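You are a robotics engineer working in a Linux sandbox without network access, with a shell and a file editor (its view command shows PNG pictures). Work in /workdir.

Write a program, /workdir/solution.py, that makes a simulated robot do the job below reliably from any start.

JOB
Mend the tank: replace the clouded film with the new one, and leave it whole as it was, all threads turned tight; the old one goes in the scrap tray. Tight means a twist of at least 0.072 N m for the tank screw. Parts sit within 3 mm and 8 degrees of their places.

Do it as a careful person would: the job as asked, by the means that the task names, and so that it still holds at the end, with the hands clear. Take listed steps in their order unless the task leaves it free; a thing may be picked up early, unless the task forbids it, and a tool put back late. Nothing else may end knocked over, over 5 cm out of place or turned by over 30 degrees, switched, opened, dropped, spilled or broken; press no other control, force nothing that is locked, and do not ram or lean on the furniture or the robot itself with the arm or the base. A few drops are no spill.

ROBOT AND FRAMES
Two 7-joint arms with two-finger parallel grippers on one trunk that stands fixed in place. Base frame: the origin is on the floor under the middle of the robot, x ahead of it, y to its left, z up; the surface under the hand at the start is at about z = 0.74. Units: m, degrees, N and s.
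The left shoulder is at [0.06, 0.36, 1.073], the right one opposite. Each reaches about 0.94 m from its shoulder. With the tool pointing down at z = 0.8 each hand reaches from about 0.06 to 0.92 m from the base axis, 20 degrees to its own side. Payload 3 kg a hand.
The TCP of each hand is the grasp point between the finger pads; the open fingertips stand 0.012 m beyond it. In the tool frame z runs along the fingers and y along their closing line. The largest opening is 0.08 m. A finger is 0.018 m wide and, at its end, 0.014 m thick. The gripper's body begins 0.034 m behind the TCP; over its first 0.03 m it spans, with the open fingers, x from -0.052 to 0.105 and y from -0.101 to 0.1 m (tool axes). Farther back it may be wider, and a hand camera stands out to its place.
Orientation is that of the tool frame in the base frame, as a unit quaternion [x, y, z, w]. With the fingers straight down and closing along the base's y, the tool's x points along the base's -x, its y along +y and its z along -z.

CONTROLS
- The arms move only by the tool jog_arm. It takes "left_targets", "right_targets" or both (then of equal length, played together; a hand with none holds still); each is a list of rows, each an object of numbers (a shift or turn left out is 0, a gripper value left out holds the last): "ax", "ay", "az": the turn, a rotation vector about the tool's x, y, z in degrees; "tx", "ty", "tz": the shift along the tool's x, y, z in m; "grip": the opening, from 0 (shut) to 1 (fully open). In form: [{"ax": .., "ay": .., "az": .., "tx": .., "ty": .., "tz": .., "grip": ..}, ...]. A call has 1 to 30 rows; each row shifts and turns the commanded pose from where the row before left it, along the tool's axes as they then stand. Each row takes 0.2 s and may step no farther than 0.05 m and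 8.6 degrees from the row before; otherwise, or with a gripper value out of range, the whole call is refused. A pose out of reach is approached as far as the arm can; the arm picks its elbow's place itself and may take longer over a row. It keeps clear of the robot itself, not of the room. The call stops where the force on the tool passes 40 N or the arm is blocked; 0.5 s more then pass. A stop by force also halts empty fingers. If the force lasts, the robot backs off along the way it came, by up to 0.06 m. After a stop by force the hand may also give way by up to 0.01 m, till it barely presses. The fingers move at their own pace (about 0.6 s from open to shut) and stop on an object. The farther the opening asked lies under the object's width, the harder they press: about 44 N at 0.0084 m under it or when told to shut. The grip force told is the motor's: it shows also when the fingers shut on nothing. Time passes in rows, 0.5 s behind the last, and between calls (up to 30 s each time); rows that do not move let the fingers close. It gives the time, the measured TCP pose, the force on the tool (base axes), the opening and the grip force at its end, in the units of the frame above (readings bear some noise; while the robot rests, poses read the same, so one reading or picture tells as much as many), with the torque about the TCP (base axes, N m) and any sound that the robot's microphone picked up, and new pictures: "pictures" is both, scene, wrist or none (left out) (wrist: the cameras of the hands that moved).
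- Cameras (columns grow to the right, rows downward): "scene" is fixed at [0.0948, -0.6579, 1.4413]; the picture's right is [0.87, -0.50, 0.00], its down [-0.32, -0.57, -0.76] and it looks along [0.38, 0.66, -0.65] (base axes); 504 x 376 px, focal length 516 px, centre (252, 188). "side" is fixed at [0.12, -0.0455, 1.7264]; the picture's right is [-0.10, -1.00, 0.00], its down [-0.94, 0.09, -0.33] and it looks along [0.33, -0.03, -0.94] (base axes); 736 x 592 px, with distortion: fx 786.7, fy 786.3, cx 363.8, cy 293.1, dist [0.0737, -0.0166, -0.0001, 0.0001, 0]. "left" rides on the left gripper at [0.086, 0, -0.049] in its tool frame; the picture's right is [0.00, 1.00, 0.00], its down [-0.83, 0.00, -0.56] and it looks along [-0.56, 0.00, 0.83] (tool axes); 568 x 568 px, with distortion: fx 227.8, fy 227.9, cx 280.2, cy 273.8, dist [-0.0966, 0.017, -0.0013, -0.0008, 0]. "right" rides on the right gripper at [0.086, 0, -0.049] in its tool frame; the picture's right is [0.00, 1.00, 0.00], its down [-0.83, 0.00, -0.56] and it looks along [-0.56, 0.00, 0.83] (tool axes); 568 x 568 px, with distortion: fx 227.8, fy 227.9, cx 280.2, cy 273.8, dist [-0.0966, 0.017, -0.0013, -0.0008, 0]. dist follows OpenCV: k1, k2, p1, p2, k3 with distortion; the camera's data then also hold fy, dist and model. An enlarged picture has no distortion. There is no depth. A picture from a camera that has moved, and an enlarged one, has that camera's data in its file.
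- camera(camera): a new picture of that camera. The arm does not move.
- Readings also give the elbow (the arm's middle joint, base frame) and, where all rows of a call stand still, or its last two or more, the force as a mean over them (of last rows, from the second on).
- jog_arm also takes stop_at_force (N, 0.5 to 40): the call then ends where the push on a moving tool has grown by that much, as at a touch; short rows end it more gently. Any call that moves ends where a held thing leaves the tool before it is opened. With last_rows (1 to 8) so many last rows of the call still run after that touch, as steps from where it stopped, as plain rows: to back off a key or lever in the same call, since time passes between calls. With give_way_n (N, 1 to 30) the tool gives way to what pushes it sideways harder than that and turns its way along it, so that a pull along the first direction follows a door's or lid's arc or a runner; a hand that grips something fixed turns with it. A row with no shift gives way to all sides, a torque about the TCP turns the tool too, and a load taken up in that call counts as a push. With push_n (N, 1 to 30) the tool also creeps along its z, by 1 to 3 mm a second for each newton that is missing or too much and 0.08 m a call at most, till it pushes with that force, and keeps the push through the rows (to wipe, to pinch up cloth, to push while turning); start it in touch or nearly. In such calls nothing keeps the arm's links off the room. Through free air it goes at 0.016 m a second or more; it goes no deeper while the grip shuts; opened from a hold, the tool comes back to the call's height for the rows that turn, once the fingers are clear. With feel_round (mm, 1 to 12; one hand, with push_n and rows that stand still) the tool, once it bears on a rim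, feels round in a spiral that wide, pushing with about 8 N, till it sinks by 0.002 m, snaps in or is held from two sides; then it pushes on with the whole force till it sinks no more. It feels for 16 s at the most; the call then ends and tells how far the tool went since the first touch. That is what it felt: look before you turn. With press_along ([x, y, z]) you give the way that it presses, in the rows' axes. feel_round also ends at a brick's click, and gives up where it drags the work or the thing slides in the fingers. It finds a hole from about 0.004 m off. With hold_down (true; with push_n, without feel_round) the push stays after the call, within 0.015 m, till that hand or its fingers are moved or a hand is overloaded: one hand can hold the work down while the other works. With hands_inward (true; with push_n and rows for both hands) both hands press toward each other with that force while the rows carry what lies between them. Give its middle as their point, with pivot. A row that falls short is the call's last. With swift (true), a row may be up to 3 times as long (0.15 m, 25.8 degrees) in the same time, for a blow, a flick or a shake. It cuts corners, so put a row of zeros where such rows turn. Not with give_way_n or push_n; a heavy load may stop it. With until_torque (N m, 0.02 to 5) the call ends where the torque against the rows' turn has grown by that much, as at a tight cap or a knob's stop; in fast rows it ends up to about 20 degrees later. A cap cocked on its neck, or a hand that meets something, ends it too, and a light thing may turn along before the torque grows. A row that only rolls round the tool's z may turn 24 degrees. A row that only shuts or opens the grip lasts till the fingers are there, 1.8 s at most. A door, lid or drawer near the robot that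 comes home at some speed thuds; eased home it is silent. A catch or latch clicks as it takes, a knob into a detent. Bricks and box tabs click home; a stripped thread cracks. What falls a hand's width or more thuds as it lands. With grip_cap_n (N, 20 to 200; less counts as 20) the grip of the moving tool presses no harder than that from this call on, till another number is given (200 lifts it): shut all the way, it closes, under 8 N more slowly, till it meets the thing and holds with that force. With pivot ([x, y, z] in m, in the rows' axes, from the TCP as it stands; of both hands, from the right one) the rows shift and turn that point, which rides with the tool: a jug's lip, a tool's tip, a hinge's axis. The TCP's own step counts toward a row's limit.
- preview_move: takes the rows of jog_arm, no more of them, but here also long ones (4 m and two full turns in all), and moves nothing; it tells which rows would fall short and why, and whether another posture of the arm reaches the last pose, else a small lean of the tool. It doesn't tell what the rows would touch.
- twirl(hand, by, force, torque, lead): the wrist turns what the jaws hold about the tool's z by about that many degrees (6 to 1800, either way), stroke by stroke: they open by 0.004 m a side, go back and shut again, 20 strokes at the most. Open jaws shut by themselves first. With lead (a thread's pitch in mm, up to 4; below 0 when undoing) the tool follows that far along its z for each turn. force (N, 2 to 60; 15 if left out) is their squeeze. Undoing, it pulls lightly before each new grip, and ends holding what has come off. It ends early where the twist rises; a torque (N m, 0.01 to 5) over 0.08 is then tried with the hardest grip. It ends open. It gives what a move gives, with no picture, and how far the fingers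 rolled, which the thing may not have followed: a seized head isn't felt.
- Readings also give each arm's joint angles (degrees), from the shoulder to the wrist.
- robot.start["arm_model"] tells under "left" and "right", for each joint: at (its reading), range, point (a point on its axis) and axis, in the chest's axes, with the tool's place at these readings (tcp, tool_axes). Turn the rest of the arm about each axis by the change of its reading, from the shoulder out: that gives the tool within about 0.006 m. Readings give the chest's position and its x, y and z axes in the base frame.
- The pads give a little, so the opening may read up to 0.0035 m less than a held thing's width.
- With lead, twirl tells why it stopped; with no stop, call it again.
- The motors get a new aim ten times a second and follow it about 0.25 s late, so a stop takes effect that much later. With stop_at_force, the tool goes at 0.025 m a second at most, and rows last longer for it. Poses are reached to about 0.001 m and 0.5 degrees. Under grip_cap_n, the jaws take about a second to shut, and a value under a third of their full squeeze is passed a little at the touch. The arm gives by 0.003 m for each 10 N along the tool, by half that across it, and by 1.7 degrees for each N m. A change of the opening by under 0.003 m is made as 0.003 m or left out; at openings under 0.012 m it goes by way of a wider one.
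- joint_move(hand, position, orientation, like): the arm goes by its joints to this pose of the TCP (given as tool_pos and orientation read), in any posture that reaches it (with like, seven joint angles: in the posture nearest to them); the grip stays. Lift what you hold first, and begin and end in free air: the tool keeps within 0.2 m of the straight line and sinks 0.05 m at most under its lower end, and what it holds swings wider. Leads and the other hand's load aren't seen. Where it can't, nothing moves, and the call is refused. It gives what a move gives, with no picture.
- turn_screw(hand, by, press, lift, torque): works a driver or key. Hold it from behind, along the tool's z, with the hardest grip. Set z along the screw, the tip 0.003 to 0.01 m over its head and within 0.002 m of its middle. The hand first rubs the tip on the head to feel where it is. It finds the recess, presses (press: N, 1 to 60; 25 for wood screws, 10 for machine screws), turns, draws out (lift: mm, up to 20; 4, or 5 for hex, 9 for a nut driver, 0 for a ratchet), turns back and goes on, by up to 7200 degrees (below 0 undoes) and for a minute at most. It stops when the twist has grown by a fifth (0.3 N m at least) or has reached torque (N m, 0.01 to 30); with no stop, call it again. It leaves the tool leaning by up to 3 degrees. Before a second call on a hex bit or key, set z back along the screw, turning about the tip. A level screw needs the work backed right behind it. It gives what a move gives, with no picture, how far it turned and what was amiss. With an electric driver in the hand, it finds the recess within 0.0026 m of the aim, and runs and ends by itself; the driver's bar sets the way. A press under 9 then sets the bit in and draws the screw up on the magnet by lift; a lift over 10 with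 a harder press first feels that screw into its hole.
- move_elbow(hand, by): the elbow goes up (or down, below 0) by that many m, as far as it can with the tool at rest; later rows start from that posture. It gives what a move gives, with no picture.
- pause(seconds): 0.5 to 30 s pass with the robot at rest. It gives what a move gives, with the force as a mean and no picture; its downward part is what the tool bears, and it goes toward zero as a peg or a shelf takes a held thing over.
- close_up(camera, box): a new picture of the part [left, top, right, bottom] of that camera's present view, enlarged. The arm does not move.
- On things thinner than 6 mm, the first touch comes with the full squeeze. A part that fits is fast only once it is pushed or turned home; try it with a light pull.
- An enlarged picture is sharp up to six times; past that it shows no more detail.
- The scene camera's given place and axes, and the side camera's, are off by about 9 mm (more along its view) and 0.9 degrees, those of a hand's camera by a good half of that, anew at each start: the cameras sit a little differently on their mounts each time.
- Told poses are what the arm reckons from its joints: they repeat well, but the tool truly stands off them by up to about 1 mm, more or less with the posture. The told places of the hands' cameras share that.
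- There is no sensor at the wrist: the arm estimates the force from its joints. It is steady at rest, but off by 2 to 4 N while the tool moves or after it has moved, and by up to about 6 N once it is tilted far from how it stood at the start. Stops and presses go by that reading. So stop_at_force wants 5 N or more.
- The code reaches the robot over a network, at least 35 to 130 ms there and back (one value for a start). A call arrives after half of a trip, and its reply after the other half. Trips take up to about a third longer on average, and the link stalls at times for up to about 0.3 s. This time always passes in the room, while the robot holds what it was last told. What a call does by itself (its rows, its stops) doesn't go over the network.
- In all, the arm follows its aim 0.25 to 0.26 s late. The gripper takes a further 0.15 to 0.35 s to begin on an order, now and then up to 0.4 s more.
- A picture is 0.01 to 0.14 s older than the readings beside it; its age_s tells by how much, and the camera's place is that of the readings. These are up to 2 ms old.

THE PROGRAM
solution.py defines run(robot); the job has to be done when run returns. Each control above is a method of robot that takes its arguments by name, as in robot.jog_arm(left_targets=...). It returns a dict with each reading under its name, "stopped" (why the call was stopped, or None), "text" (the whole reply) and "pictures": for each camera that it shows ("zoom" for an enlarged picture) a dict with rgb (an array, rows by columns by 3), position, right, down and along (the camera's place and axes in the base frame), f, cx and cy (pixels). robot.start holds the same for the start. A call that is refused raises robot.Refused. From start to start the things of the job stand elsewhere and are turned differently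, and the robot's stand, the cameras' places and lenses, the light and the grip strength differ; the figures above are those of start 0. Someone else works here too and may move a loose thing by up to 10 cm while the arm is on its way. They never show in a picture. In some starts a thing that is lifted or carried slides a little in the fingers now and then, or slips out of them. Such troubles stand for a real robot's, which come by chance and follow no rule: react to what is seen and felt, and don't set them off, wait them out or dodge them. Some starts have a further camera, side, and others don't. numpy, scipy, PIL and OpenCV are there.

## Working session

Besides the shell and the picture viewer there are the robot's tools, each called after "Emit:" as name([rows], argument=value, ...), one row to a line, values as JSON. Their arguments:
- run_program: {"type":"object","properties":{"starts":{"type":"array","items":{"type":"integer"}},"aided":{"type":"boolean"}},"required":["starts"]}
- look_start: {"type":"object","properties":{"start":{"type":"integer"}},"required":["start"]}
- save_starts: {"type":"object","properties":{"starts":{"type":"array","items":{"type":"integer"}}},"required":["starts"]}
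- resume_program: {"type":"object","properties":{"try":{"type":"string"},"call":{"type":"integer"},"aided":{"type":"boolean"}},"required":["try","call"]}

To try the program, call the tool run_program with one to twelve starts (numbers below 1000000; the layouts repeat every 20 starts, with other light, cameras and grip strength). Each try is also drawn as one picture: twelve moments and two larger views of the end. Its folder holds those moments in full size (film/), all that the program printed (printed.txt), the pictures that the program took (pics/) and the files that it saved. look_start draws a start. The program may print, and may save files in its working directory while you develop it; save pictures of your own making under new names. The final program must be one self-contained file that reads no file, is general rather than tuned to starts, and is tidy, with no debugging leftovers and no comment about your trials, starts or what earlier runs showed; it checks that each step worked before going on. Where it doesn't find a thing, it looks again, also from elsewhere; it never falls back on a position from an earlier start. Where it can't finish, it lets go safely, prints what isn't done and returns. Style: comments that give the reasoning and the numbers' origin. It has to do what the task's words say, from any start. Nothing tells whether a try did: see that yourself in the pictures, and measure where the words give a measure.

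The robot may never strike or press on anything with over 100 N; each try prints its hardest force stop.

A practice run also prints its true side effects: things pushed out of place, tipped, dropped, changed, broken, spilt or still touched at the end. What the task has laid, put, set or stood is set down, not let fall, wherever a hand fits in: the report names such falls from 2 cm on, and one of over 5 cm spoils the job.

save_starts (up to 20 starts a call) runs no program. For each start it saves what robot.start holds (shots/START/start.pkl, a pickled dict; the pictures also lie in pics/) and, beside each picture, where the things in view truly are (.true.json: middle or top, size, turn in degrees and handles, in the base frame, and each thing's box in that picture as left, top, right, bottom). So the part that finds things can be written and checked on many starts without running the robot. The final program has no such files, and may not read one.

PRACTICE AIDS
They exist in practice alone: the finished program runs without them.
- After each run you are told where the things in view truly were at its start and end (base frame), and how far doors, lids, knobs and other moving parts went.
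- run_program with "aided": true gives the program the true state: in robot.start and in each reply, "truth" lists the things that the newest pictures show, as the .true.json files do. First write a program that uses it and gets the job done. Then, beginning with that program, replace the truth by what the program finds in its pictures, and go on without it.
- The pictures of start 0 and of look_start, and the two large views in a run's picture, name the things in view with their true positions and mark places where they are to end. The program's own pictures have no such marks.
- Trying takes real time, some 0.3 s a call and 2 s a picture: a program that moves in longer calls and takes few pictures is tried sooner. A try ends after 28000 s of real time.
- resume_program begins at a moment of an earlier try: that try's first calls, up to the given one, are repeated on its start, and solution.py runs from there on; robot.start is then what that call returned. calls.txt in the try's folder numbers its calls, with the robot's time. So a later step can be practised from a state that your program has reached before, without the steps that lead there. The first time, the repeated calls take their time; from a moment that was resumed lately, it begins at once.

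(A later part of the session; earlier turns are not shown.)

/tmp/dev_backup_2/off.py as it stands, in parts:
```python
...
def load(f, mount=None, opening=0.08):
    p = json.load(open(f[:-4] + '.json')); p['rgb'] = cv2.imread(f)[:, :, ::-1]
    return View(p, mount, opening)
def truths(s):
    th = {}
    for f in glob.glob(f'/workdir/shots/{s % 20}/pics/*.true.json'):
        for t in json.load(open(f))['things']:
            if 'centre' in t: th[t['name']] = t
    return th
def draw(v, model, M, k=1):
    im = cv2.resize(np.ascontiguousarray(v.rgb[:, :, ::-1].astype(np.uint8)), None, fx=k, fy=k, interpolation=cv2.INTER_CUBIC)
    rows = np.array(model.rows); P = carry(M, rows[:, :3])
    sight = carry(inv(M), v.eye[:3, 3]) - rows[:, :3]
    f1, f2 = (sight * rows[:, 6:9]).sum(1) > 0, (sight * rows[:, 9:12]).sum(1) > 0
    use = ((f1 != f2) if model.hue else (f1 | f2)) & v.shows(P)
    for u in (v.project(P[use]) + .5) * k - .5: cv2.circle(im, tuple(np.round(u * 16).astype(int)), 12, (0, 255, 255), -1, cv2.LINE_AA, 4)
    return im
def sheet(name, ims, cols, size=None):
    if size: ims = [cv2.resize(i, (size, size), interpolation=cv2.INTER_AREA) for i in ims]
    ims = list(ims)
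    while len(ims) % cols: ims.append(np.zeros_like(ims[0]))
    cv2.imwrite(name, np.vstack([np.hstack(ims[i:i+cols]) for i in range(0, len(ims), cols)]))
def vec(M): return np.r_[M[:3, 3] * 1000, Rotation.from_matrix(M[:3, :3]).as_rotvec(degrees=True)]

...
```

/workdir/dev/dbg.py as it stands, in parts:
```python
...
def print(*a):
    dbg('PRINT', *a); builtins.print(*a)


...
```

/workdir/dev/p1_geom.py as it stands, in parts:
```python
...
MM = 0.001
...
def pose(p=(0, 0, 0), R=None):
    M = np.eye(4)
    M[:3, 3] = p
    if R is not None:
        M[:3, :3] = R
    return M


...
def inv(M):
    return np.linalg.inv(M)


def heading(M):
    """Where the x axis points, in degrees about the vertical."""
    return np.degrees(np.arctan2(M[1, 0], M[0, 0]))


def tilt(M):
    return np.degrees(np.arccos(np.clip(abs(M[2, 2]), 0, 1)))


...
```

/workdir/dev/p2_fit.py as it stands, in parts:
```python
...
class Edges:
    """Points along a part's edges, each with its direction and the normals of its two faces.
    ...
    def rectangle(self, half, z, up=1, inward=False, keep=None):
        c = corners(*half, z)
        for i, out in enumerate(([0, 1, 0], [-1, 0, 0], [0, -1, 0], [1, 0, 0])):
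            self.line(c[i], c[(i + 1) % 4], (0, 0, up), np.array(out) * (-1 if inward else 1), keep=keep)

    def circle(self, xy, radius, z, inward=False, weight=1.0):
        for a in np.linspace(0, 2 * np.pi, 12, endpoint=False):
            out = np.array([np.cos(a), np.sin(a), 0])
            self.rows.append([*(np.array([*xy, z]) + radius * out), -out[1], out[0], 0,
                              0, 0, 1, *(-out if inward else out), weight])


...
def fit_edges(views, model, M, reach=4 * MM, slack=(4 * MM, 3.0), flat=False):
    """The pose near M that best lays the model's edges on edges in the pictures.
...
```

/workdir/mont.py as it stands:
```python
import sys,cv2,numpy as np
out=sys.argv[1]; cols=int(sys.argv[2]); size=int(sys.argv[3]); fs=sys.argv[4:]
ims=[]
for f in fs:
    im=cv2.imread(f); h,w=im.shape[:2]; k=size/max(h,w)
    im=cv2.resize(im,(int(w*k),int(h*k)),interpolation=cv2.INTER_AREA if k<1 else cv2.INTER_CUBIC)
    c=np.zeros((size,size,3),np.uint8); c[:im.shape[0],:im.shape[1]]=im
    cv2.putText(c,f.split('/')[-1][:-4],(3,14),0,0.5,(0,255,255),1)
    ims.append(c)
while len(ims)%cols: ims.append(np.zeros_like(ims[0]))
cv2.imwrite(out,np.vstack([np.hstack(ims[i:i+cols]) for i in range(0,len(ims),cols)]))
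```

```bash
cd /workdir; cat dev/p5_job.py
```

```text
# ---------------------------------------------------------------------------
# The job
# ---------------------------------------------------------------------------
STROKE = (-180, 20)                      # the left hand's yaw at the two ends of a stroke on a screw
MID_STROKE = -80
SCREW_GAPE = 15 * MM                     # the fingers' opening between strokes
CLEAR_Z = BODY_TOP + PIN_H + 4 * MM      # a part carried with its foot this high clears the pins and tabs
RING_UP = FILM_H + RING_H                # the ring's top face over the body's
PROOF_TORQUE = 0.1                       # N m: the 0.072 asked for, and a margin for the reading's noise
ATTEMPTS = 6


class Job:
    def __init__(self, robot):
        self.left, self.right = Hand(robot, 'left'), Hand(robot, 'right')
        self.tank = None                 # the body's top face, as last seen
        self.ring = None                 # the ring while it is off the tank
        self.head_z = {}                 # the TCP's height when it touches each screw's head, screwed home

    # -- finding -------------------------------------------------------------
    def find_tank(self):
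        hand = self.left
        self.right.rest(0.0)
        for x, y in ((0.42, 0.3), (0.42, 0.12), (0.55, 0.3)):
            hand.travel(upright((x, y, 1.06)), 1.06)
            for M in RING.spot(hand.view()):
                self.tank = facing(M, pose(R=rot('z', 90)))
                return
        raise Trouble('no tank is in sight')

    def calibrate(self, hand):
        """Find the camera's true mount by looking at the ring from six sides, 0.14 m off."""
        s = hand.inward
        for _ in range(3):
            ring = raised(self.tank, RING_UP)
            middle = ring[:3, 3]
            hand.mount, views, poses = np.eye(4), [], []
            for R in (rot('z', -20 * s), rot('z', 60 * s), rot('z', 130 * s), rot('z', 90 * s) @ rot('y', 18),
                      rot('x', 20 * s), rot('y', -15)):
                hand.fly(pose(middle - R @ DOWN @ (0, 0, 0.14), R @ DOWN))
                view = hand.view(carry(ring, corners(HALF_L + 0.015, HALF_W + 0.015)) if views else None)
                guesses = [ring] + [facing(M, ring) for M in RING.spot(view)]
                M, share = max((RING.fit(view, guess, 20 * MM) for guess in guesses), key=lambda fit: fit[1])
                dbg_fit(view, RING, ring, M, share)  #DBG
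                if share > GOOD_FIT + 0.1:
                    views.append(view)
                    poses.append(M)
                    hand.mount, ring, spread = solve_mount(views, poses)
                    middle = ring[:3, 3]
            if len(views) >= 4:
                dbg('CAL', hand.side, len(views), 'mount', vec(hand.mount), 'ring', vec(ring), 'spread %.2f' % (spread * 1000))  #DBG
                if spread < 0.6 * MM:                      # sound fits agree within 0.3 mm
                    self.tank = raised(level(ring), -RING_UP)
                    return
            hand.rest(self.tank[1, 3])
            self.find_tank()
        raise Trouble(f'the {hand.side} camera does not show the clamp ring clearly')

    def search(self, hand, part, near):
        """Look for a part from several places around the point `near`."""
        for shift in ((0, 0, 0), (-0.08, -0.08 * hand.inward, 0.06), (-0.08, 0.08 * hand.inward, 0.06)):
            hand.travel(upright(np.array([*near[:2], 0.97]) + shift), 0.95)
            for rough in part.spot(hand.view()):
                view = hand.view(carry(rough, corners(0.125, 0.085)))
                for lean in ((0, 0), (12, 0), (-12, 0), (0, 8), (0, -8)):
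                    M, share = part.fit(view, rough @ pose(R=rot('xy', lean)), 14 * MM)
                    dbg_fit(view, part, rough, M, share)  #DBG
                    if share > GOOD_FIT + 0.1:
                        return M
        raise Trouble(f'the {part.name} is nowhere in sight')

    def locate(self, hand, part, M):
        """The pose of a part that should be at M: as seen from here, or else after a search."""
        found = hand.see(part, M)
        return facing(self.search(hand, part, M[:3, 3]), M) if found is None else found

    # -- moving parts --------------------------------------------------------
    def awkwardness(self, hand, G):
        """How ill a hand pose suits the arm and the room; each term is 1 where it starts to matter."""
        roll = abs(hand.yaw(G) - 70 * hand.inward) / 160
        reach = (np.linalg.norm(G[:2, 3] - (0.06, -0.36 * hand.inward)) - 0.74) / 0.03
        gripper = carry(G, [(0.105, 0, -0.05), (0, 0.1, -0.05), (0, -0.1, -0.05)])
        leaflet = (gripper[:, 0].max() - self.tank[0, 3] - 0.11) / 0.02
        beside = (np.abs(carry(inv(self.tank), G[:3, 3])[:2]) - (HALF_L, HALF_W)).max()
        tank = (0.04 - beside) / 0.005 if G[2, 3] < self.tank[2, 3] + TIP else 0
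        return roll ** 2 + max(reach, 0) + max(leaflet, 0) + max(tank, 0)

    def choose_grip(self, hand, part, M, rank):
        """The part's pose (of its two) and the grip: the easiest, or the next one after it."""
        choices = [(P, grip) for P in (M, M @ HALF_TURN) for grip in part.grips]
        if part is OLD_FILM:
            # The tab on the right, or in the tray the far one, away from the screwdriver.
            choices.sort(key=lambda c: (c[0] @ c[1])[:2, 3] @ (-3, 1))
        else:
            choices.sort(key=lambda c: self.awkwardness(hand, c[0] @ c[1]))
        dbg('GRIPS', [(round(hand.yaw(P @ g)), round(self.awkwardness(hand, P @ g), 2)) for P, g in choices])  #DBG
        return choices[rank % 2]

    def pick_up(self, hand, part, M, grip):
        """Take a part that lies at M, and lift it clear.  Returns its pose in the hand."""
        hand.grip(part.gape)
        hand.travel(raised(M @ grip, 25 * MM), CLEAR_Z + 50 * MM)
        M = hand.see(part, M)
        if M is None:
            raise Trouble(f'the {part.name} is no longer where it was')
        G = (level(M) if tilt(M) < 1 else M) @ grip
        hand.fly(G @ pose((0, 0, -14 * MM)))
        if not hand.go(G, step=4 * MM, stop_at_force=8):
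            raise Trouble(f'the fingers met something on their way to the {part.name}')
        if not hand.holds(part.width, hand.grip(0)):
            raise Trouble(f'the fingers missed the {part.name}')
        foot = carry(M, corners(z=-part.thickness))[:, 2].min()
        self.hold_on(hand, part, hand.go(raised(G, max(CLEAR_Z - foot, 5 * MM)), step=4 * MM))
        return self.in_hand(hand, part, inv(grip))

    @staticmethod
    def hold_on(hand, part, moved):
        if not moved or hand.opening < part.width - 2.7 * MM:
            raise Trouble(f'the {part.name} slipped or was held back')

    @staticmethod
    def in_hand(hand, part, held):
        """The part's pose in the hand, which was `held` before it could slide."""
        for off in (5 * MM, 15 * MM):
            M = hand.see(part, hand.pose @ held, off)
            if M is not None:
                dbg('HELD', part.name, vec(inv(held) @ inv(hand.pose) @ M))  #DBG
                return inv(hand.pose) @ M
        raise Trouble(f'the {part.name} is not seen in the hand')

    def put_down(self, hand, part, held, goal):
        """Carry the part over the goal, see how it sits in the fingers now, and lower it.

        If it comes to rest too high, as on a pin, it is lifted and tried a little to the side."""
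        height = CLEAR_Z + part.thickness - goal[2, 3]
        self.hold_on(hand, part, hand.fly(raised(goal, height) @ inv(held), step=0.025, pivot=held[:3, 3]))
        for shift in ((0, 0, 0), (0, 0, 0), (0, 1, 0), (0, -1, 0), (1, 0, 0), (-1, 0, 0)):
            held = self.in_hand(hand, part, held)
            down = goal @ pose(np.multiply(shift, 0.8 * MM)) @ inv(held)
            self.hold_on(hand, part, hand.fly(raised(down, min(height, 20 * MM)), step=0.015))
            dbg('AIM', part.name, vec(inv(goal) @ hand.pose @ held))  #DBG
            landed = hand.go(raised(down, -0.5 * MM), step=2 * MM, stop_at_force=8)
            M = hand.see(part, hand.pose @ held)
            dbg('LANDED', part.name, landed, None if M is None else vec(inv(goal) @ M))  #DBG
            if M is not None and carry(M, corners())[:, 2].max() < goal[2, 3] + 4 * MM:
                hand.grip(part.gape)
                hand.fly(raised(hand.aim, 25 * MM))
                return
            self.hold_on(hand, part, hand.go(raised(down, height), step=4 * MM))
        raise Trouble(f'the {part.name} does not go down')

    def move(self, hand, part, M, find_goal, is_home):
        """Move a part that lies at M.  `find_goal` gives its goal for the chosen grip."""
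        for attempt in range(ATTEMPTS):
            try:
                M, grip = self.choose_grip(hand, part, M, attempt // 3)
                goal = find_goal(grip)
                held = self.pick_up(hand, part, M, grip)
                self.put_down(hand, part, held, goal)
                M = goal
            except Trouble as trouble:
                print(f'{trouble}; looking again')
                hand.let_go(part.gape)
            M = self.locate(hand, part, M)
            if is_home(M):
                return M
        raise Trouble(f'the {part.name} did not get to its place')

    def measure_tank(self, part, height, hand_pose):
        """See the tank from where the hand will hold the next part, so that the arm's errors cancel."""
        hand = self.left
        M = raised(self.tank, height)
        for _ in range(3):
            hand.travel(raised(M @ hand_pose, 25 * MM), CLEAR_Z + 50 * MM)
            found = hand.see(part, M)
            if found is not None:
                self.tank = raised(level(found), -height)
                return
            M = level(facing(self.search(hand, part, M[:3, 3]), M))
        raise Trouble(f'the {part.name} is not seen from close by')

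    def sits(self, M, height):
        seat = raised(self.tank, height)
        dbg('SITS', vec(inv(seat) @ facing(M, seat)))  #DBG
        return gap(facing(M, seat), seat) < 3 * MM

    # -- screws --------------------------------------------------------------
    def over_screw(self, i):
        """Bring the left hand over a screw.  Returns the point of the ring's top face under its head."""
        hand = self.left
        ring = raised(self.tank, RING_UP)
        for _ in range(3):
            above = upright(carry(ring, (*SCREW_XY[i], TIP + 25 * MM)), MID_STROKE)
            hand.travel(above, above[2, 3])
            found = hand.see(RING, ring)
            if found is not None:
                self.tank = raised(level(found), -RING_UP)
                return carry(found, (*SCREW_XY[i], 0))
            ring = facing(self.search(hand, RING, ring[:3, 3]), ring)
        raise Trouble('the clamp ring is not seen from close by')

    def touch_head(self, spot, rise):
        """The TCP's height with the shut fingers on a screw's head, which stands about `rise` proud."""
        hand = self.left
        top = upright(spot + (0, 0, TIP + HEAD_H + rise), MID_STROKE)
        above = raised(top, 6 * MM)
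        # Aiming 2.5 mm too low makes the arm give way with about 8 N.
        hand.run(hand.line(hand.aim, above) + [0.0] + hand.line(above, raised(top, -2.5 * MM), step=2 * MM))
        z = hand.pose[2, 3]
        hand.run(hand.line(hand.aim, above) + [SCREW_GAPE])
        return z

    def rise(self, i, spot, expected):
        """How far a screw stands above where it was when home, to about 0.2 mm."""
        rise = self.touch_head(spot, expected) - self.head_z[i]
        dbg('RISE', i, '%.2f (expected %.2f)' % (rise * 1000, expected * 1000))  #DBG
        return rise

    def at_head(self, i, spot, yaw):
        """The hand's pose around a screw's head, the fingertips 1.2 mm over the ring."""
        return upright((*spot[:2], self.head_z[i] - HEAD_H + 1.2 * MM), yaw)

    def regrip(self, low):
        """Steps that let go of a head, roll back clear of the ring, and take the head again at `low`."""
        hand = self.left
        high = raised(low, 6 * MM)
        here = upright(high[:3, 3], hand.yaw(hand.aim))
        return ([SCREW_GAPE] + hand.line(hand.aim, here) + hand.line(here, high, turn=24)
                + hand.line(high, low, step=3 * MM) + [0.0])

    def leave_screw(self):
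        hand = self.left
        here = upright(hand.aim[:3, 3] + (0, 0, 14 * MM), hand.yaw(hand.aim))
        hand.run([SCREW_GAPE] + hand.line(hand.aim, here) + hand.line(here, upright(here[:3, 3], MID_STROKE), turn=24))

    def turn_screw(self, i, spot, turns):
        """Turn a screw by its head, stroke by stroke; above 0 drives it in."""
        hand = self.left
        start, end = STROKE if turns < 0 else STROKE[::-1]
        count = int(360 * abs(turns) / abs(end - start) + 0.99)
        low, turned = (self.at_head(i, spot, yaw) for yaw in (start, start - 360 * turns / count))
        for _ in range(count):
            if not hand.run(self.regrip(low) + hand.line(low, turned, turn=20)) or not hand.holds(HEAD_D, hand.opening):
                raise Trouble('the fingers lost the screw')
        self.leave_screw()

    def undo_screw(self, i):
        spot = self.over_screw(i)
        if i not in self.head_z:
            self.head_z[i] = self.touch_head(spot, 0)
            dbg('HEAD', i, 'z', self.head_z[i], 'vs vision %.2f' % ((self.head_z[i] - spot[2] - TIP - HEAD_H) * 1000))  #DBG
            rise = 0
        else:
            rise = self.rise(i, spot, THREAD / 2)
        # A free screw rises no more, so the turning is proved by touch just short of that.
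        if rise < 2.5 * MM:
            self.turn_screw(i, spot, -(3.1 * MM - rise) / PITCH)
            rise = self.rise(i, spot, 3.1 * MM)
        if rise < 2.5 * MM:
            raise Trouble('a screw does not come loose')
        self.turn_screw(i, spot, -max(THREAD - rise, 0) / PITCH - 0.7)

    def start_screw(self, i):
        """Drive a screw in to about 0.6 mm short of home, so that the ring can still settle."""
        spot = self.over_screw(i)
        rise = self.rise(i, spot, THREAD)
        if rise < -1.5 * MM:
            raise Trouble('a screw is missing')
        if rise > 1.5 * MM:
            self.turn_screw(i, spot, min(rise - 0.5 * MM, 2.65 * MM) / PITCH)
            if self.rise(i, spot, 1 * MM) > 1.5 * MM:
                raise Trouble('a screw does not take its thread')

    def tighten_screw(self, i):
        """Turn a screw home, and on until the pads slip, which takes some 0.15 N m."""
        hand = self.left
        spot = self.over_screw(i)
        self.turn_screw(i, spot, max(self.rise(i, spot, 0.5 * MM), 0) / PITCH + 0.4)
        if abs(self.rise(i, spot, 0)) > 0.5 * MM:
            raise Trouble('a screw is not home')
        # Another 200 degrees cover the touch's error; then a slow roll proves the twist.
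        start, middle, end = (self.at_head(i, spot, yaw) for yaw in (STROKE[1], STROKE[0] + 60, STROKE[0]))
        if not hand.run(self.regrip(start) + hand.line(start, end, turn=20) + self.regrip(middle)):
            raise Trouble('the fingers lost the screw')
        gave_way = hand.run(hand.line(middle, end, turn=4), until_torque=PROOF_TORQUE)
        dbg('TORQUE', i, 'no' if gave_way else 'reached', 'after %.1f' % (hand.yaw(middle) - hand.yaw(hand.pose)))  #DBG
        if gave_way or not hand.holds(HEAD_D, hand.opening):
            raise Trouble('a screw is not tight yet')
        self.leave_screw()

    def each_screw(self, step):
        for i in range(len(SCREW_XY)):
            for attempt in range(ATTEMPTS):
                try:
                    step(i)
                    break
                except Trouble as trouble:
                    self.leave_screw()
                    if attempt == ATTEMPTS - 1:
                        raise
                    print(f'{trouble}; trying again')

    # -- the steps -----------------------------------------------------------
    def get_ready(self):
        self.find_tank()
        self.left.rest(self.tank[1, 3])
        self.calibrate(self.right)
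        self.right.rest(self.tank[1, 3])
        self.calibrate(self.left)

    def undo_screws(self):
        self.each_screw(self.undo_screw)

    def park_ring(self):
        spot = self.tank @ pose((-0.02, 0.145, 0))
        spot[2, 3] = BOARD_Z + RING_H
        self.ring = self.move(self.left, RING, raised(self.tank, RING_UP), lambda grip: spot,
                              lambda M: gap(facing(M, spot), spot) < 15 * MM)

    def scrap_old_film(self):
        hand = self.right
        self.left.rest(self.tank[1, 3])
        tray = self.tank @ pose((-0.2, 0.03, 0))

        def find_goal(grip):
            nonlocal tray
            tray = level(facing(self.search(hand, TRAY, tray[:3, 3]), HALF_TURN))
            return tray @ pose((3 * MM, 0, TRAY_FLOOR + FILM_H - TRAY_H))

        def is_home(M):
            find_goal(None)
            inside = carry(inv(tray) @ M, corners(TAB_X, HALF_W))
            return (np.abs(inside[:, :2]) < TRAY_HALF).all() and inside[:, 2].max() < -8 * MM
        self.move(hand, OLD_FILM, raised(self.tank, FILM_H), find_goal, is_home)
        hand.rest(self.tank[1, 3])

    def fit_new_film(self):
        hand = self.left

        def find_goal(grip):
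            hand.grip(NEW_FILM.gape)
            self.measure_tank(BODY, 0, raised(grip, FILM_H))
            return raised(self.tank, FILM_H)
        film = self.search(hand, NEW_FILM, self.tank[:3, 3] + (-0.05, 0.22, 0))
        self.move(hand, NEW_FILM, film, find_goal, lambda M: self.sits(M, FILM_H))

    def refit_ring(self):
        def find_goal(grip):
            self.measure_tank(NEW_FILM, FILM_H, raised(grip, RING_H))
            return raised(self.tank, RING_UP)
        self.move(self.left, RING, self.ring, find_goal, lambda M: self.sits(M, RING_UP))

    def start_screws(self):
        self.each_screw(self.start_screw)

    def tighten_screws(self):
        self.each_screw(self.tighten_screw)

    def clear_hands(self):
        for hand in (self.left, self.right):
            if hand.reading('grasp_force') > 10:
                hand.let_go(hand.opening + 8 * MM)
            hand.rest(0.0 if self.tank is None else self.tank[1, 3])


def run(robot):
    robot = Counted(robot)  #DBG
    job = Job(robot)
    steps = [(job.get_ready, 'find the tank'), (job.undo_screws, 'undo the screws'),
             (job.park_ring, 'take the clamp ring off'), (job.scrap_old_film, 'put the clouded film in the tray'),
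             (job.fit_new_film, 'fit the new film'), (job.refit_ring, 'put the clamp ring back'),
             (job.start_screws, 'drive the screws in'), (job.tighten_screws, 'tighten the screws')]
    for i, (step, _) in enumerate(steps):
        dbg('STEP', _); save(job, step.__name__)  #DBG
        try:
            step()
        except (Trouble, robot.Refused) as trouble:
            print(f'Stopped: {trouble}. Not done: {", ".join(name for _, name in steps[i:])}.')
            break
    else:
        print('The tank is mended.')
    try:
        job.clear_hands()
    except (Trouble, robot.Refused) as trouble:
        print(f'The hands may not be clear: {trouble}.')
```

View /workdir/start0/pics/000_side.png

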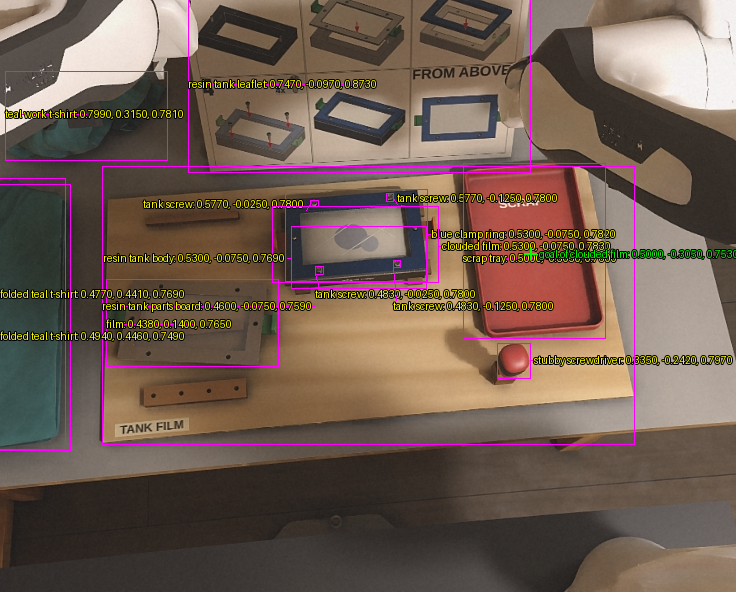

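```bash
cd /workdir; ls runs; ls runs/024_start21 runs/024_start21/pics; cat dev/x10.py; cat dev/off.py; cat dev/mkstate.py dev/x3.py; ls shots | head -30; ls shots/0 shots/0/pics
```

```text
002_start0
003_start0
004_start0
005_start0
006_start0
007_start0
008_start0
008_start1
008_start2
008_start3
008_start8
008_start9
009_start0
010_start0
011_start0
011_start4
011_start7
011_start9
012_start0
013_start0
014_start0
015_start12
015_start2
015_start9
016_start20
016_start21
016_start22
016_start23
016_start24
016_start25
016_start26
016_start27
016_start28
016_start29
016_start30
016_start31
017_start20
017_start28
017_start30
018_start20
018_start30
019_start22
019_start24
019_start26
020_start22
021_start22
022_start21
023_start20
023_start21
023_start24
023_start26
023_start30
024_start21
runs/024_start21:
cal.pkl
calls.txt
film
film.png
fit_007_clamp_ring.jpg
fit_010_clamp_ring.jpg
fit_013_clamp_ring.jpg
fit_016_clamp_ring.jpg
fit_019_clamp_ring.jpg
fit_022_clamp_ring.jpg
fits.pkl
log.txt
pics
printed.txt
solution.py

runs/024_start21/pics:
000_left.json
000_left.png
000_right.json
000_right.png
000_scene.json
000_scene.png
000_side.json
000_side.png
005_left.json
005_left.png
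008_left.json
008_left.png
012_zoom.json
012_zoom.png
016_zoom.json
016_zoom.png
019_zoom.json
019_zoom.png
023_zoom.json
023_zoom.png
026_zoom.json
026_zoom.png
030_left.json
030_left.png
032_zoom.json
032_zoom.png
036_left.json
036_left.png
038_zoom.json
038_zoom.png
042_left.json
042_left.png
044_zoom.json
044_zoom.png
048_left.json
048_left.png
050_zoom.json
050_zoom.png
054_zoom.json
054_zoom.png
056_zoom.json
056_zoom.png
def run(robot):
    robot = Counted(robot); job = Job(robot); L, R = job.left, job.right
    job.find_tank(); job.calibrate(L); save(job, 'cal')
    c = job.tank[:3, 3] * (1, 1, 0) + (-0.195, 0.22, 0.765)
    for yaw, dz in ((-90, 0.06), (0, 0.06), (-180, 0.06), (0, 0.035)):
        L.travel(upright(c + (0, 0, dz), yaw), 0.85); L.view(); L.view(carry(pose(c), corners(0.025, 0.065)))
    Rm = rot('z', 0) @ DOWN @ rot('y', 30)
    L.travel(pose(c + (0, 0, 0.14) - Rm @ CAMERA[:3, 3], Rm), 0.85); L.view(carry(pose(c), corners(0.02, 0.06))); L.view(carry(pose(c), corners(0.01, 0.02)))
import json, glob, sys, time, os
for f in ('p1_geom','p2_fit','p3_find'):
    if os.path.exists(f'/workdir/dev/{f}.py'): exec(open(f'/workdir/dev/{f}.py').read())
np.set_printoptions(precision=2, suppress=True, linewidth=200)
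def load(f, mount=None, opening=0.08):
    p = json.load(open(f[:-4] + '.json')); p['rgb'] = cv2.imread(f)[:, :, ::-1]
    return View(p, mount, opening)
def truths(s):
    th = {}
    for f in glob.glob(f'/workdir/shots/{s % 20}/pics/*.true.json'):
        for t in json.load(open(f))['things']:
            if 'centre' in t: th[t['name']] = t
    return th
def draw(v, model, M, k=1):
    im = cv2.resize(np.ascontiguousarray(v.rgb[:, :, ::-1].astype(np.uint8)), None, fx=k, fy=k, interpolation=cv2.INTER_CUBIC)
    rows = np.array(model.rows); P = carry(M, rows[:, :3])
    sight = carry(inv(M), v.eye[:3, 3]) - rows[:, :3]
    f1, f2 = (sight * rows[:, 6:9]).sum(1) > 0, (sight * rows[:, 9:12]).sum(1) > 0
    use = ((f1 != f2) if model.hue else (f1 | f2)) & v.shows(P)
    for u in (v.project(P[use]) + .5) * k - .5: cv2.circle(im, tuple(np.round(u * 16).astype(int)), 12, (0, 255, 255), -1, cv2.LINE_AA, 4)
    return im
def sheet(name, ims, cols, size=None):
    if size: ims = [cv2.resize(i, (size, size), interpolation=cv2.INTER_AREA) for i in ims]
    ims = list(ims)
    while len(ims) % cols: ims.append(np.zeros_like(ims[0]))
    cv2.imwrite(name, np.vstack([np.hstack(ims[i:i+cols]) for i in range(0, len(ims), cols)]))
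def vec(M): return np.r_[M[:3, 3] * 1000, Rotation.from_matrix(M[:3, :3]).as_rotvec(degrees=True)]

import pickle
def pics(run): return [f for f in sorted(glob.glob(f'{run}/pics/*.png'), key=lambda f: int(os.path.basename(f).split('_')[0])) if not os.path.basename(f).startswith('000')]
def fits(run):
    out = []; P = pics(run)
    for k, d in enumerate(pickle.load(open(f'{run}/fits.pkl', 'rb'))):
        d['file'] = P[d.get('index', k + 1)]
        d['view'] = load(d['file'], d['mount'], d['opening']); out.append(d)
    return out
# states of earlier tries, as literals, keyed by the left hand's told position at that call
exec(open('/workdir/dev/off.py').read())
out = []
for run in sys.argv[1:]:
    st = pickle.load(open(run if run.endswith('.pkl') else run + '/state.pkl', 'rb'))
    if run.startswith('runs/011'):
        D = fits(run); ms = []
        for ds in (D[6:12], D[:6]):
            F = [fit_edges([d['view']], frame_edges(), d['found'], 2.5 * MM, (2 * MM, 1))[0] for d in ds]
            ms.append(calibrate([d['view'] for d in ds], F)[0])
        st['mounts'] = tuple(ms); st['ring'] = level(st['ring']); st['ring'][2, 3] = 0.786; st['tank'] = raised(st['ring'], -0.011)
    out.append(st); print('#', run, 'call', st['call'])
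print('from numpy import array, float64')
np.set_printoptions(precision=7)
print('STATES =', repr(out).replace('np.float64', 'float64'))
print('''
def resumed(robot):
    robot = Counted(robot); job = Job(robot)
    st = min(STATES, key=lambda s: np.linalg.norm(s['aims'][0][:3, 3] - robot.start['left_tool_pos']) + np.linalg.norm(s['aims'][1][:3, 3] - robot.start['right_tool_pos']))
    for k, v in st.items():
        if k not in ('mounts', 'aims', 'call', 'lens'): setattr(job, k, v)
    job.left.mount, job.right.mount = st['mounts']; job.left.aim, job.right.aim = st['aims']; _N['call'] = st['call']
    return job
''')
def run(robot):
    job = resumed(robot)
    try:
        job.left.view(); job.right.view()
        for step in (job.park_ring, job.scrap_old_film, job.fit_new_film, job.refit_ring, job.start_screws, job.tighten_screws):
            dbg('STEP', step.__name__); save(job, step.__name__); step()
    except Trouble as t:
        print('Not done:', t)
0
1
10
11
12
13
14
15
16
17
18
19
2
3
4
5
6
7
8
9
shots/0:
pics
start.pkl

shots/0/pics:
000_left.json
000_left.png
000_left.true.json
000_right.json
000_right.png
000_right.true.json
000_scene.json
000_scene.png
000_scene.true.json
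000_side.json
000_side.png
000_side.true.json
```

```bash
cd /workdir; python mont.py v/a.png 3 500 runs/024_start21/pics/0{32,38,44,50,54,56}_zoom.png; cat runs/024_start21/log.txt | cut -c1-220 | grep -E "CAL|truth" | head
```

```text
[4 5]       truth [(film,[0.547,0.228,0.765],-109.0,5),(bluecl,[0.63,0.025,0.782],-90.0,0),(tanksc,[0.583,0.075,0.78],-90.0,0),(tanksc,[0.583,-0.025,0.78],-90.0,0),(tanksc,[0.677,0.075,0.78],-90.0,0),(tanksc,[0.677,-0.02
[7 9]       truth [(resint,[0.63,0.025,0.769],-90.0,0)]
[22 33] CAL left 6 mount [-1.46 -2.44  0.97 -0.18  0.02 -0.06] ring [630.03  25.39 785.41  -0.02  -0.1   89.78] spread 0.22
```

View /workdir/v/a.png

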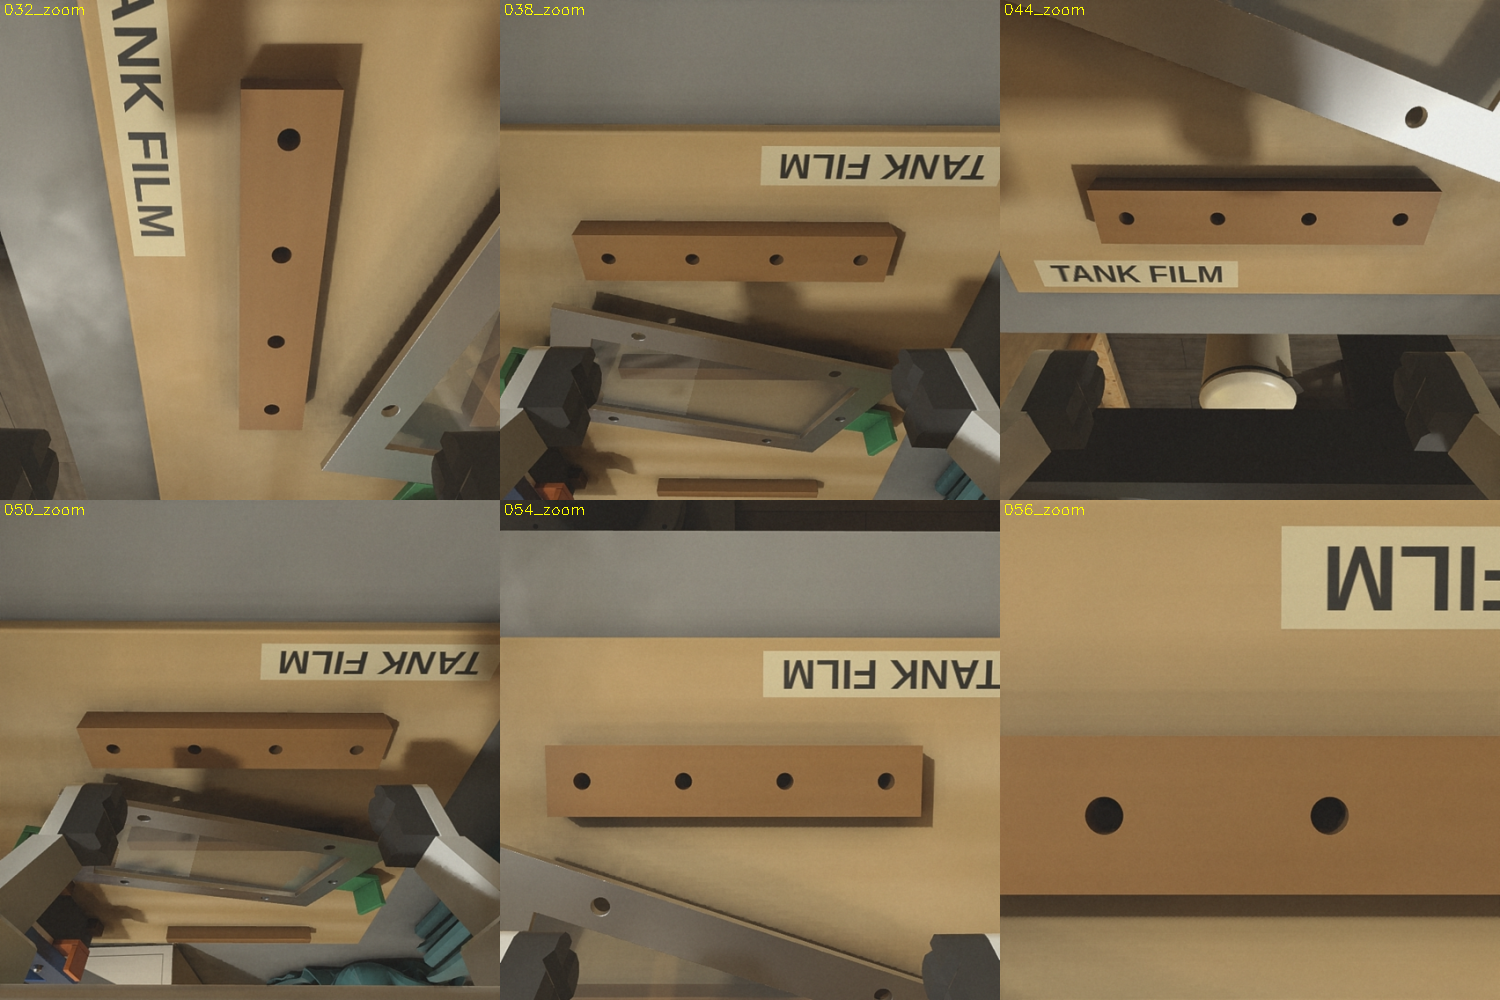

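```bash
cd /workdir; cat dev/x6.py; grep -hE "twirl|TWIRL|PRINT" runs/018_start30/log.txt | cut -c1-420 | head -20; grep -h "paint" runs/0{19,20,21,23}*/log.txt | wc -l
```

```text
def things(reply):
    tr = reply['truth']; return tr['things'] if isinstance(tr, dict) else tr
def run(robot):
    robot = Counted(robot); job = Job(robot); L, R = job.left, job.right
    P = builtins.print
    c = np.array([t for t in things(robot.start) if t['name'] in ('resin tank body', 'blue clamp ring')][0]['centre']); c[2] = BODY_TOP
    job.tank = pose(c, rot('z', 90)); R.rest(c[1])
    spots = [carry(raised(job.tank, RING_UP), (*xy, 0)) for xy in SCREW_XY]
    for i in range(4): job.head_z[i] = 0.802
    def yaw_of(i):
        r = robot.camera(camera='left')
        S = [t for t in things(r) if t['name'] == 'tank screw' and np.linalg.norm(np.array(t['centre'])[:2] - spots[i][:2]) < 0.02]
        if S: spots[i][:2] = S[0]['centre'][:2]
        return S[0]['yaw'] if S else None
    def over(i):
        L.travel(upright(spots[i] + (0, 0, TIP + 25 * MM), MID_STROKE), 0.85); L.grip(SCREW_GAPE)
    def stroke(i, deg, turn=20, **o):
        a, b = job.at_head(i, spots[i], -30), job.at_head(i, spots[i], -30 - deg)
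        L.run(job.regrip(a)); f = L.reading('grasp_force'); done = L.run(L.line(a, b, turn=turn), **o); y = L.yaw(L.pose); job.leave_screw(); L.go(raised(L.aim, 0.01)); return f, done, round(-30 - y, 1)
    def press(i, n, gape, deg=60):
        top = upright((*spots[i][:2], 0.802), -50)
        L.grip(gape); L.fly(raised(top, 0.004)); L.go(raised(top, -0.001), step=0.002)
        L.reply = robot.jog_arm(left_targets=[{}] * 8 + [{'az': 6}] * int(deg / 6), push_n=n); L.aim = L.pose
        out = (L.reply['stopped'], L.reading('wrist_force'), L.pose[:3, 3] * 1000, round(L.yaw(L.pose)))
        L.fly(upright((*spots[i][:2], 0.825), L.yaw(L.pose))); L.fly(upright((*spots[i][:2], 0.825), MID_STROKE)); L.grip(SCREW_GAPE)
        return out
    over(0); P('delivered', yaw_of(0))
    P('back', stroke(0, -50), yaw_of(0))
    for n in (8, 15, 22, 30):
        P('press shut', n, press(0, n, 0), yaw_of(0))
    over(3); yaw_of(3); P('back', stroke(3, -50), yaw_of(3))
    for n in (8, 15, 22, 30):
        P('press 4mm', n, press(3, n, 0.004), yaw_of(3))
    over(1); yaw_of(1); P('back', stroke(1, -50), yaw_of(1))
    for t in (0.03, 0.05, 0.072, 0.09, 0.11, 0.13, 0.15, 0.18):
        P('until', t, stroke(1, 58, 2, until_torque=t), yaw_of(1))
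    over(2); yaw_of(2); P('back', stroke(2, -50), yaw_of(2))
    for k in range(2): P('full', stroke(2, 100), yaw_of(2))
    L.view(carry(pose(spots[2]), corners(0.005, 0.005, 0.004)))
    P('back', stroke(2, -50), yaw_of(2))
    for t in (0.072, 0.1, 0.15):
        L.run(job.regrip(job.at_head(2, spots[2], -60))[:-1])
        r = L.reply = robot.twirl(hand='left', by=120, force=60, torque=t, lead=0.8); L.aim = L.pose
        job.leave_screw(); L.go(raised(L.aim, 0.01))
        P('twirl', t, {k: v for k, v in r.items() if k not in ('truth', 'text', 'pictures') and not k.startswith(('left_', 'right_', 'chest'))}, yaw_of(2))
102
```

```bash
cd /workdir; python - <<'E'
exec(open('dev/off.py').read())
for s in range(20):
    t = truths(s); k = np.array(t['resin tank body']['centre']) if 'resin tank body' in t else np.array(t['blue clamp ring']['centre'])
    def rel(n): return (np.array(t[n]['centre']) - k*[1,1,0])*1000 if n in t else None
    print(s, k[:2], 'film', rel('film'), t['film']['yaw'], t['film'].get('tilt'), 'drv', rel('stubby screwdriver'), 'tray', rel('scrap tray'), 'board', rel('resin tank parts board'), t['resin tank parts board']['size'] if s==0 else '')
E
```

```text
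0 [ 0.53 -0.07] film [-92. 215. 765.] 82.0 7 drv [-195. -167.  797.] tray [ -30. -230.  760.] board [-70.   0. 759.] [0.66, 0.33, 0.039]
1 [0.63 0.03] film [-83. 203. 765.] -109.0 5 drv [-195. -167.  797.] tray [ -30. -230.  760.] board [-70.   0. 759.] 
2 [0.53 0.12] film [-109.  227.  766.] 176.0 1 drv [-195. -167.  797.] tray [ -30. -230.  760.] board [-70.   0. 759.] 
3 [ 0.53 -0.07] film [-33. 189. 766.] -177.0 0 drv [-195. -167.  797.] tray [ -30. -230.  760.] board [-70.   0. 759.] 
4 [ 0.58 -0.03] film [-101.  232.  766.] -123.0 1 drv [-195. -167.  797.] tray [ -30. -230.  760.] board [-70.   0. 759.] 
5 [0.53 0.03] film [-17. 229. 766.] -148.0 0 drv [-195. -167.  797.] tray [ -30. -230.  760.] board [-70.   0. 759.] 
6 [ 0.53 -0.07] film [ 12. 227. 763.] 78.0 5 drv [-195. -167.  797.] tray [ -30. -230.  760.] board [-70.   0. 759.] 
7 [0.53 0.12] film [-74. 199. 764.] -179.0 4 drv [-195. -167.  797.] tray [ -30. -230.  760.] board [-70.   0. 759.] 
8 [0.63 0.03] film [-80. 284. 764.] -1.0 4 drv [-195. -167.  797.] tray [ -30. -230.  760.] board [-70.   0. 759.] 
9 [0.63 0.12] film [-123.  194.  766.] 76.0 1 drv [-195. -167.  797.] tray [ -30. -230.  760.] board [-70.   0. 759.] 
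10 [0.53 0.12] film [-17. 261. 766.] -170.0 0 drv [-195. -167.  797.] tray [ -30. -230.  760.] board [-70.   0. 759.] 
11 [0.53 0.07] film [-88. 231. 765.] 56.0 5 drv [-195. -167.  797.] tray [ -30. -230.  760.] board [-70.   0. 759.] 
12 [0.58 0.12] film [-29. 248. 766.] -15.0 0 drv [-195. -167.  797.] tray [ -30. -230.  760.] board [-70.   0. 759.] 
13 [0.58 0.12] film [-54. 233. 766.] -167.0 0 drv [-195. -167.  797.] tray [ -30. -230.  760.] board [-70.   0. 759.] 
14 [0.63 0.03] film [-102.  200.  766.] 14.0 1 drv [-195. -167.  797.] tray [ -30. -230.  760.] board [-70.   0. 759.] 
15 [ 0.53 -0.03] film [-10. 195. 761.] -92.0 5 drv [-195. -167.  797.] tray [ -30. -230.  760.] board [-70.   0. 759.] 
16 [ 0.58 -0.07] film [-89. 209. 765.] -44.0 5 drv [-195. -167.  797.] tray [ -30. -230.  760.] board [-70.   0. 759.] 
17 [ 0.53 -0.03] film [-51. 223. 762.] -93.0 5 drv [-195. -167.  797.] tray [ -30. -230.  760.] board [-70.   0. 759.] 
18 [0.53 0.03] film [ 19. 199. 764.] 107.0 5 drv [-195. -167.  797.] tray [ -30. -230.  760.] board [-70.   0. 759.] 
19 [0.53 0.03] film [-79. 177. 765.] 173.0 4 drv [-195. -167.  797.] tray [ -30. -230.  760.] board [-70.   0. 759.] 
```

```bash
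cd /workdir; cut -c1-330 runs/018_start30/printed.txt | tail -8; grep -h "paint" runs/*/log.txt | sed -E 's/.*fit ([a-z_]+) share ([0-9.]+).*paint/\1 \2/' | sort | awk '{print}' | awk 'NR%3==0' | head -50; cat runs/023_start30/printed.txt | head; which gcc; nproc; free -g
```

```text
until 0.18 (array(20.1), True, np.float64(57.9)) -90.0
back (array(20.3), True, np.float64(-50.3)) -46.0
full (array(19.6), True, np.float64(99.9)) -92.0
full (array(19.9), True, np.float64(99.9)) -93.0
back (array(19.8), True, np.float64(-50.4)) -48.0
twirl 0.072 {'stopped': 'the twist at the wrist rose to the torque asked for', 'time_s': 261.3, 'fingers rolled': 42.0, 'strokes': 2} -89.0
twirl 0.1 {'stopped': None, 'time_s': 285.0, 'fingers rolled': 120.0, 'strokes': 4} -92.0
twirl 0.15 {'stopped': None, 'time_s': 298.5, 'fingers rolled': 120.0, 'strokes': 2} -92.0
clamp_ring 0.81 v 67 pic 126 blue 0.44
clamp_ring 0.84 v 55 pic 119 blue 0.29
clamp_ring 0.85 v 72 pic 106 blue 0.47
clamp_ring 0.87 v 82 pic 143 blue 0.49
clamp_ring 0.89 v 53 pic 97 blue 0.34
clamp_ring 0.89 v 89 pic 142 blue 0.51
clamp_ring 0.91 v 53 pic 97 blue 0.33
clamp_ring 0.92 v 92 pic 93 blue 0.47
clamp_ring 0.93 v 83 pic 81 blue 0.41
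clamp_ring 0.94 v 106 pic 182 blue 0.57
clamp_ring 0.94 v 75 pic 77 blue 0.47
clamp_ring 0.94 v 82 pic 77 blue 0.23
clamp_ring 0.94 v 91 pic 113 blue 0.53
clamp_ring 0.95 v 75 pic 77 blue 0.47
clamp_ring 0.95 v 89 pic 98 blue 0.50
clamp_ring 0.96 v 113 pic 169 blue 0.65
clamp_ring 0.96 v 76 pic 81 blue 0.38
clamp_ring 0.96 v 94 pic 104 blue 0.43
clamp_ring 0.96 v 97 pic 100 blue 0.33
clamp_ring 0.97 v 109 pic 185 blue 0.61
clamp_ring 0.97 v 61 pic 83 blue 0.28
clamp_ring 0.97 v 69 pic 89 blue 0.20
clamp_ring 0.97 v 78 pic 123 blue 0.48
clamp_ring 0.97 v 89 pic 125 blue 0.45
clamp_ring 0.98 v 101 pic 106 blue 0.44
clamp_ring 0.98 v 63 pic 104 blue 0.40
clamp_ring 0.98 v 77 pic 86 blue 0.39
clamp_ring 0.98 v 93 pic 97 blue 0.44
clamp_ring 0.99 v 102 pic 108 blue 0.59
clamp_ring 0.99 v 122 pic 118 blue 0.55
clamp_ring 0.99 v 175 pic 180 blue 0.70
clamp_ring 0.99 v 84 pic 90 blue 0.45
clamp_ring 0.99 v 94 pic 140 blue 0.44
clamp_ring 1.00 v 142 pic 122 blue 0.51
clouded_film 0.97 v 100 pic 81 blue -0.23
clouded_film 0.98 v 140 pic 118 blue -0.35
2
               total        used        free      shared  buff/cache   available
Mem:               3           0           3           0           0           3
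Swap:              0           0           0which: no gcc in (/usr/local/sbin:/usr/local/bin:/usr/sbin:/usr/bin:/sbin:/bin)
```

```bash
cd /workdir; cat > dev/t9.py <<'E'
exec(open('/workdir/dev/off.py').read())
st = pickle.load(open('runs/024_start21/cal.pkl','rb'))
mount = st['mounts'][0]
STRIP_HALF=(63*MM,12*MM)
def strip_edges(r=2.85*MM):
    m = Edges('strip'); m.rectangle(STRIP_HALF,0)
    for x in (-51,-17,17,51): m.circle((x*MM,0), r, 0, inward=True)
    return m
m = strip_edges()
M0 = st['tank'] @ pose((0.2144,0.186,0)); M0[2,3]=0.759
V = [load(f'runs/024_start21/pics/0{n}_zoom.png', mount) for n in (32,38,44,50,54)]
ims=[]
for v in V:
    for flat in (False, True):
        M, sh = fit_edges([v], m, M0, 5*MM, (3*MM,2), flat=flat)
        print(flat, 'share %.2f'%sh, M[:3,3]*1000, heading(M), tilt(M))
    ims.append(draw(v,m,M))
M, sh = fit_edges(V, m, M0, 5*MM, (3*MM,2)); print(sh, M[:3,3]*1000, heading(M), tilt(M), vec(inv(st['tank'])@M))
sheet('v/a.png', ims, 3, 500)
E
python dev/t9.py
```

```text
False share 1.00 [444.98 240.51 758.79] 89.79972411781365 0.5298977303506925
True share 1.00 [444.96 240.62 759.  ] 89.81172058129572 1.2074182697257333e-06
False share 1.00 [445.08 240.18 758.67] 89.8069806772026 0.20746140248762449
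True share 1.00 [444.8 240.2 759. ] 89.76316682568303 1.4787793334710982e-06
False share 1.00 [445.32 240.73 758.63] 89.7597310841158 0.16064663123748674
True share 0.99 [445.56 240.71 759.  ] 89.6780018466892 8.537736462515939e-07
False share 0.99 [444.66 240.34 758.64] 89.86046037631706 0.3960873766895441
True share 0.99 [444.27 240.39 759.  ] 89.75864019061474 8.537736462515939e-07
False share 1.00 [444.47 240.39 758.54] 89.76857635889765 0.402785915160866
True share 1.00 [444.44 240.39 759.  ] 89.76893936774819 1.2074182697257333e-06
0.8349397590361446 [445.05 240.4  758.45] 89.7660925025518 0.2133636740625232 [214.29 185.8  -15.96  -0.2    0.07  -0.01]
```

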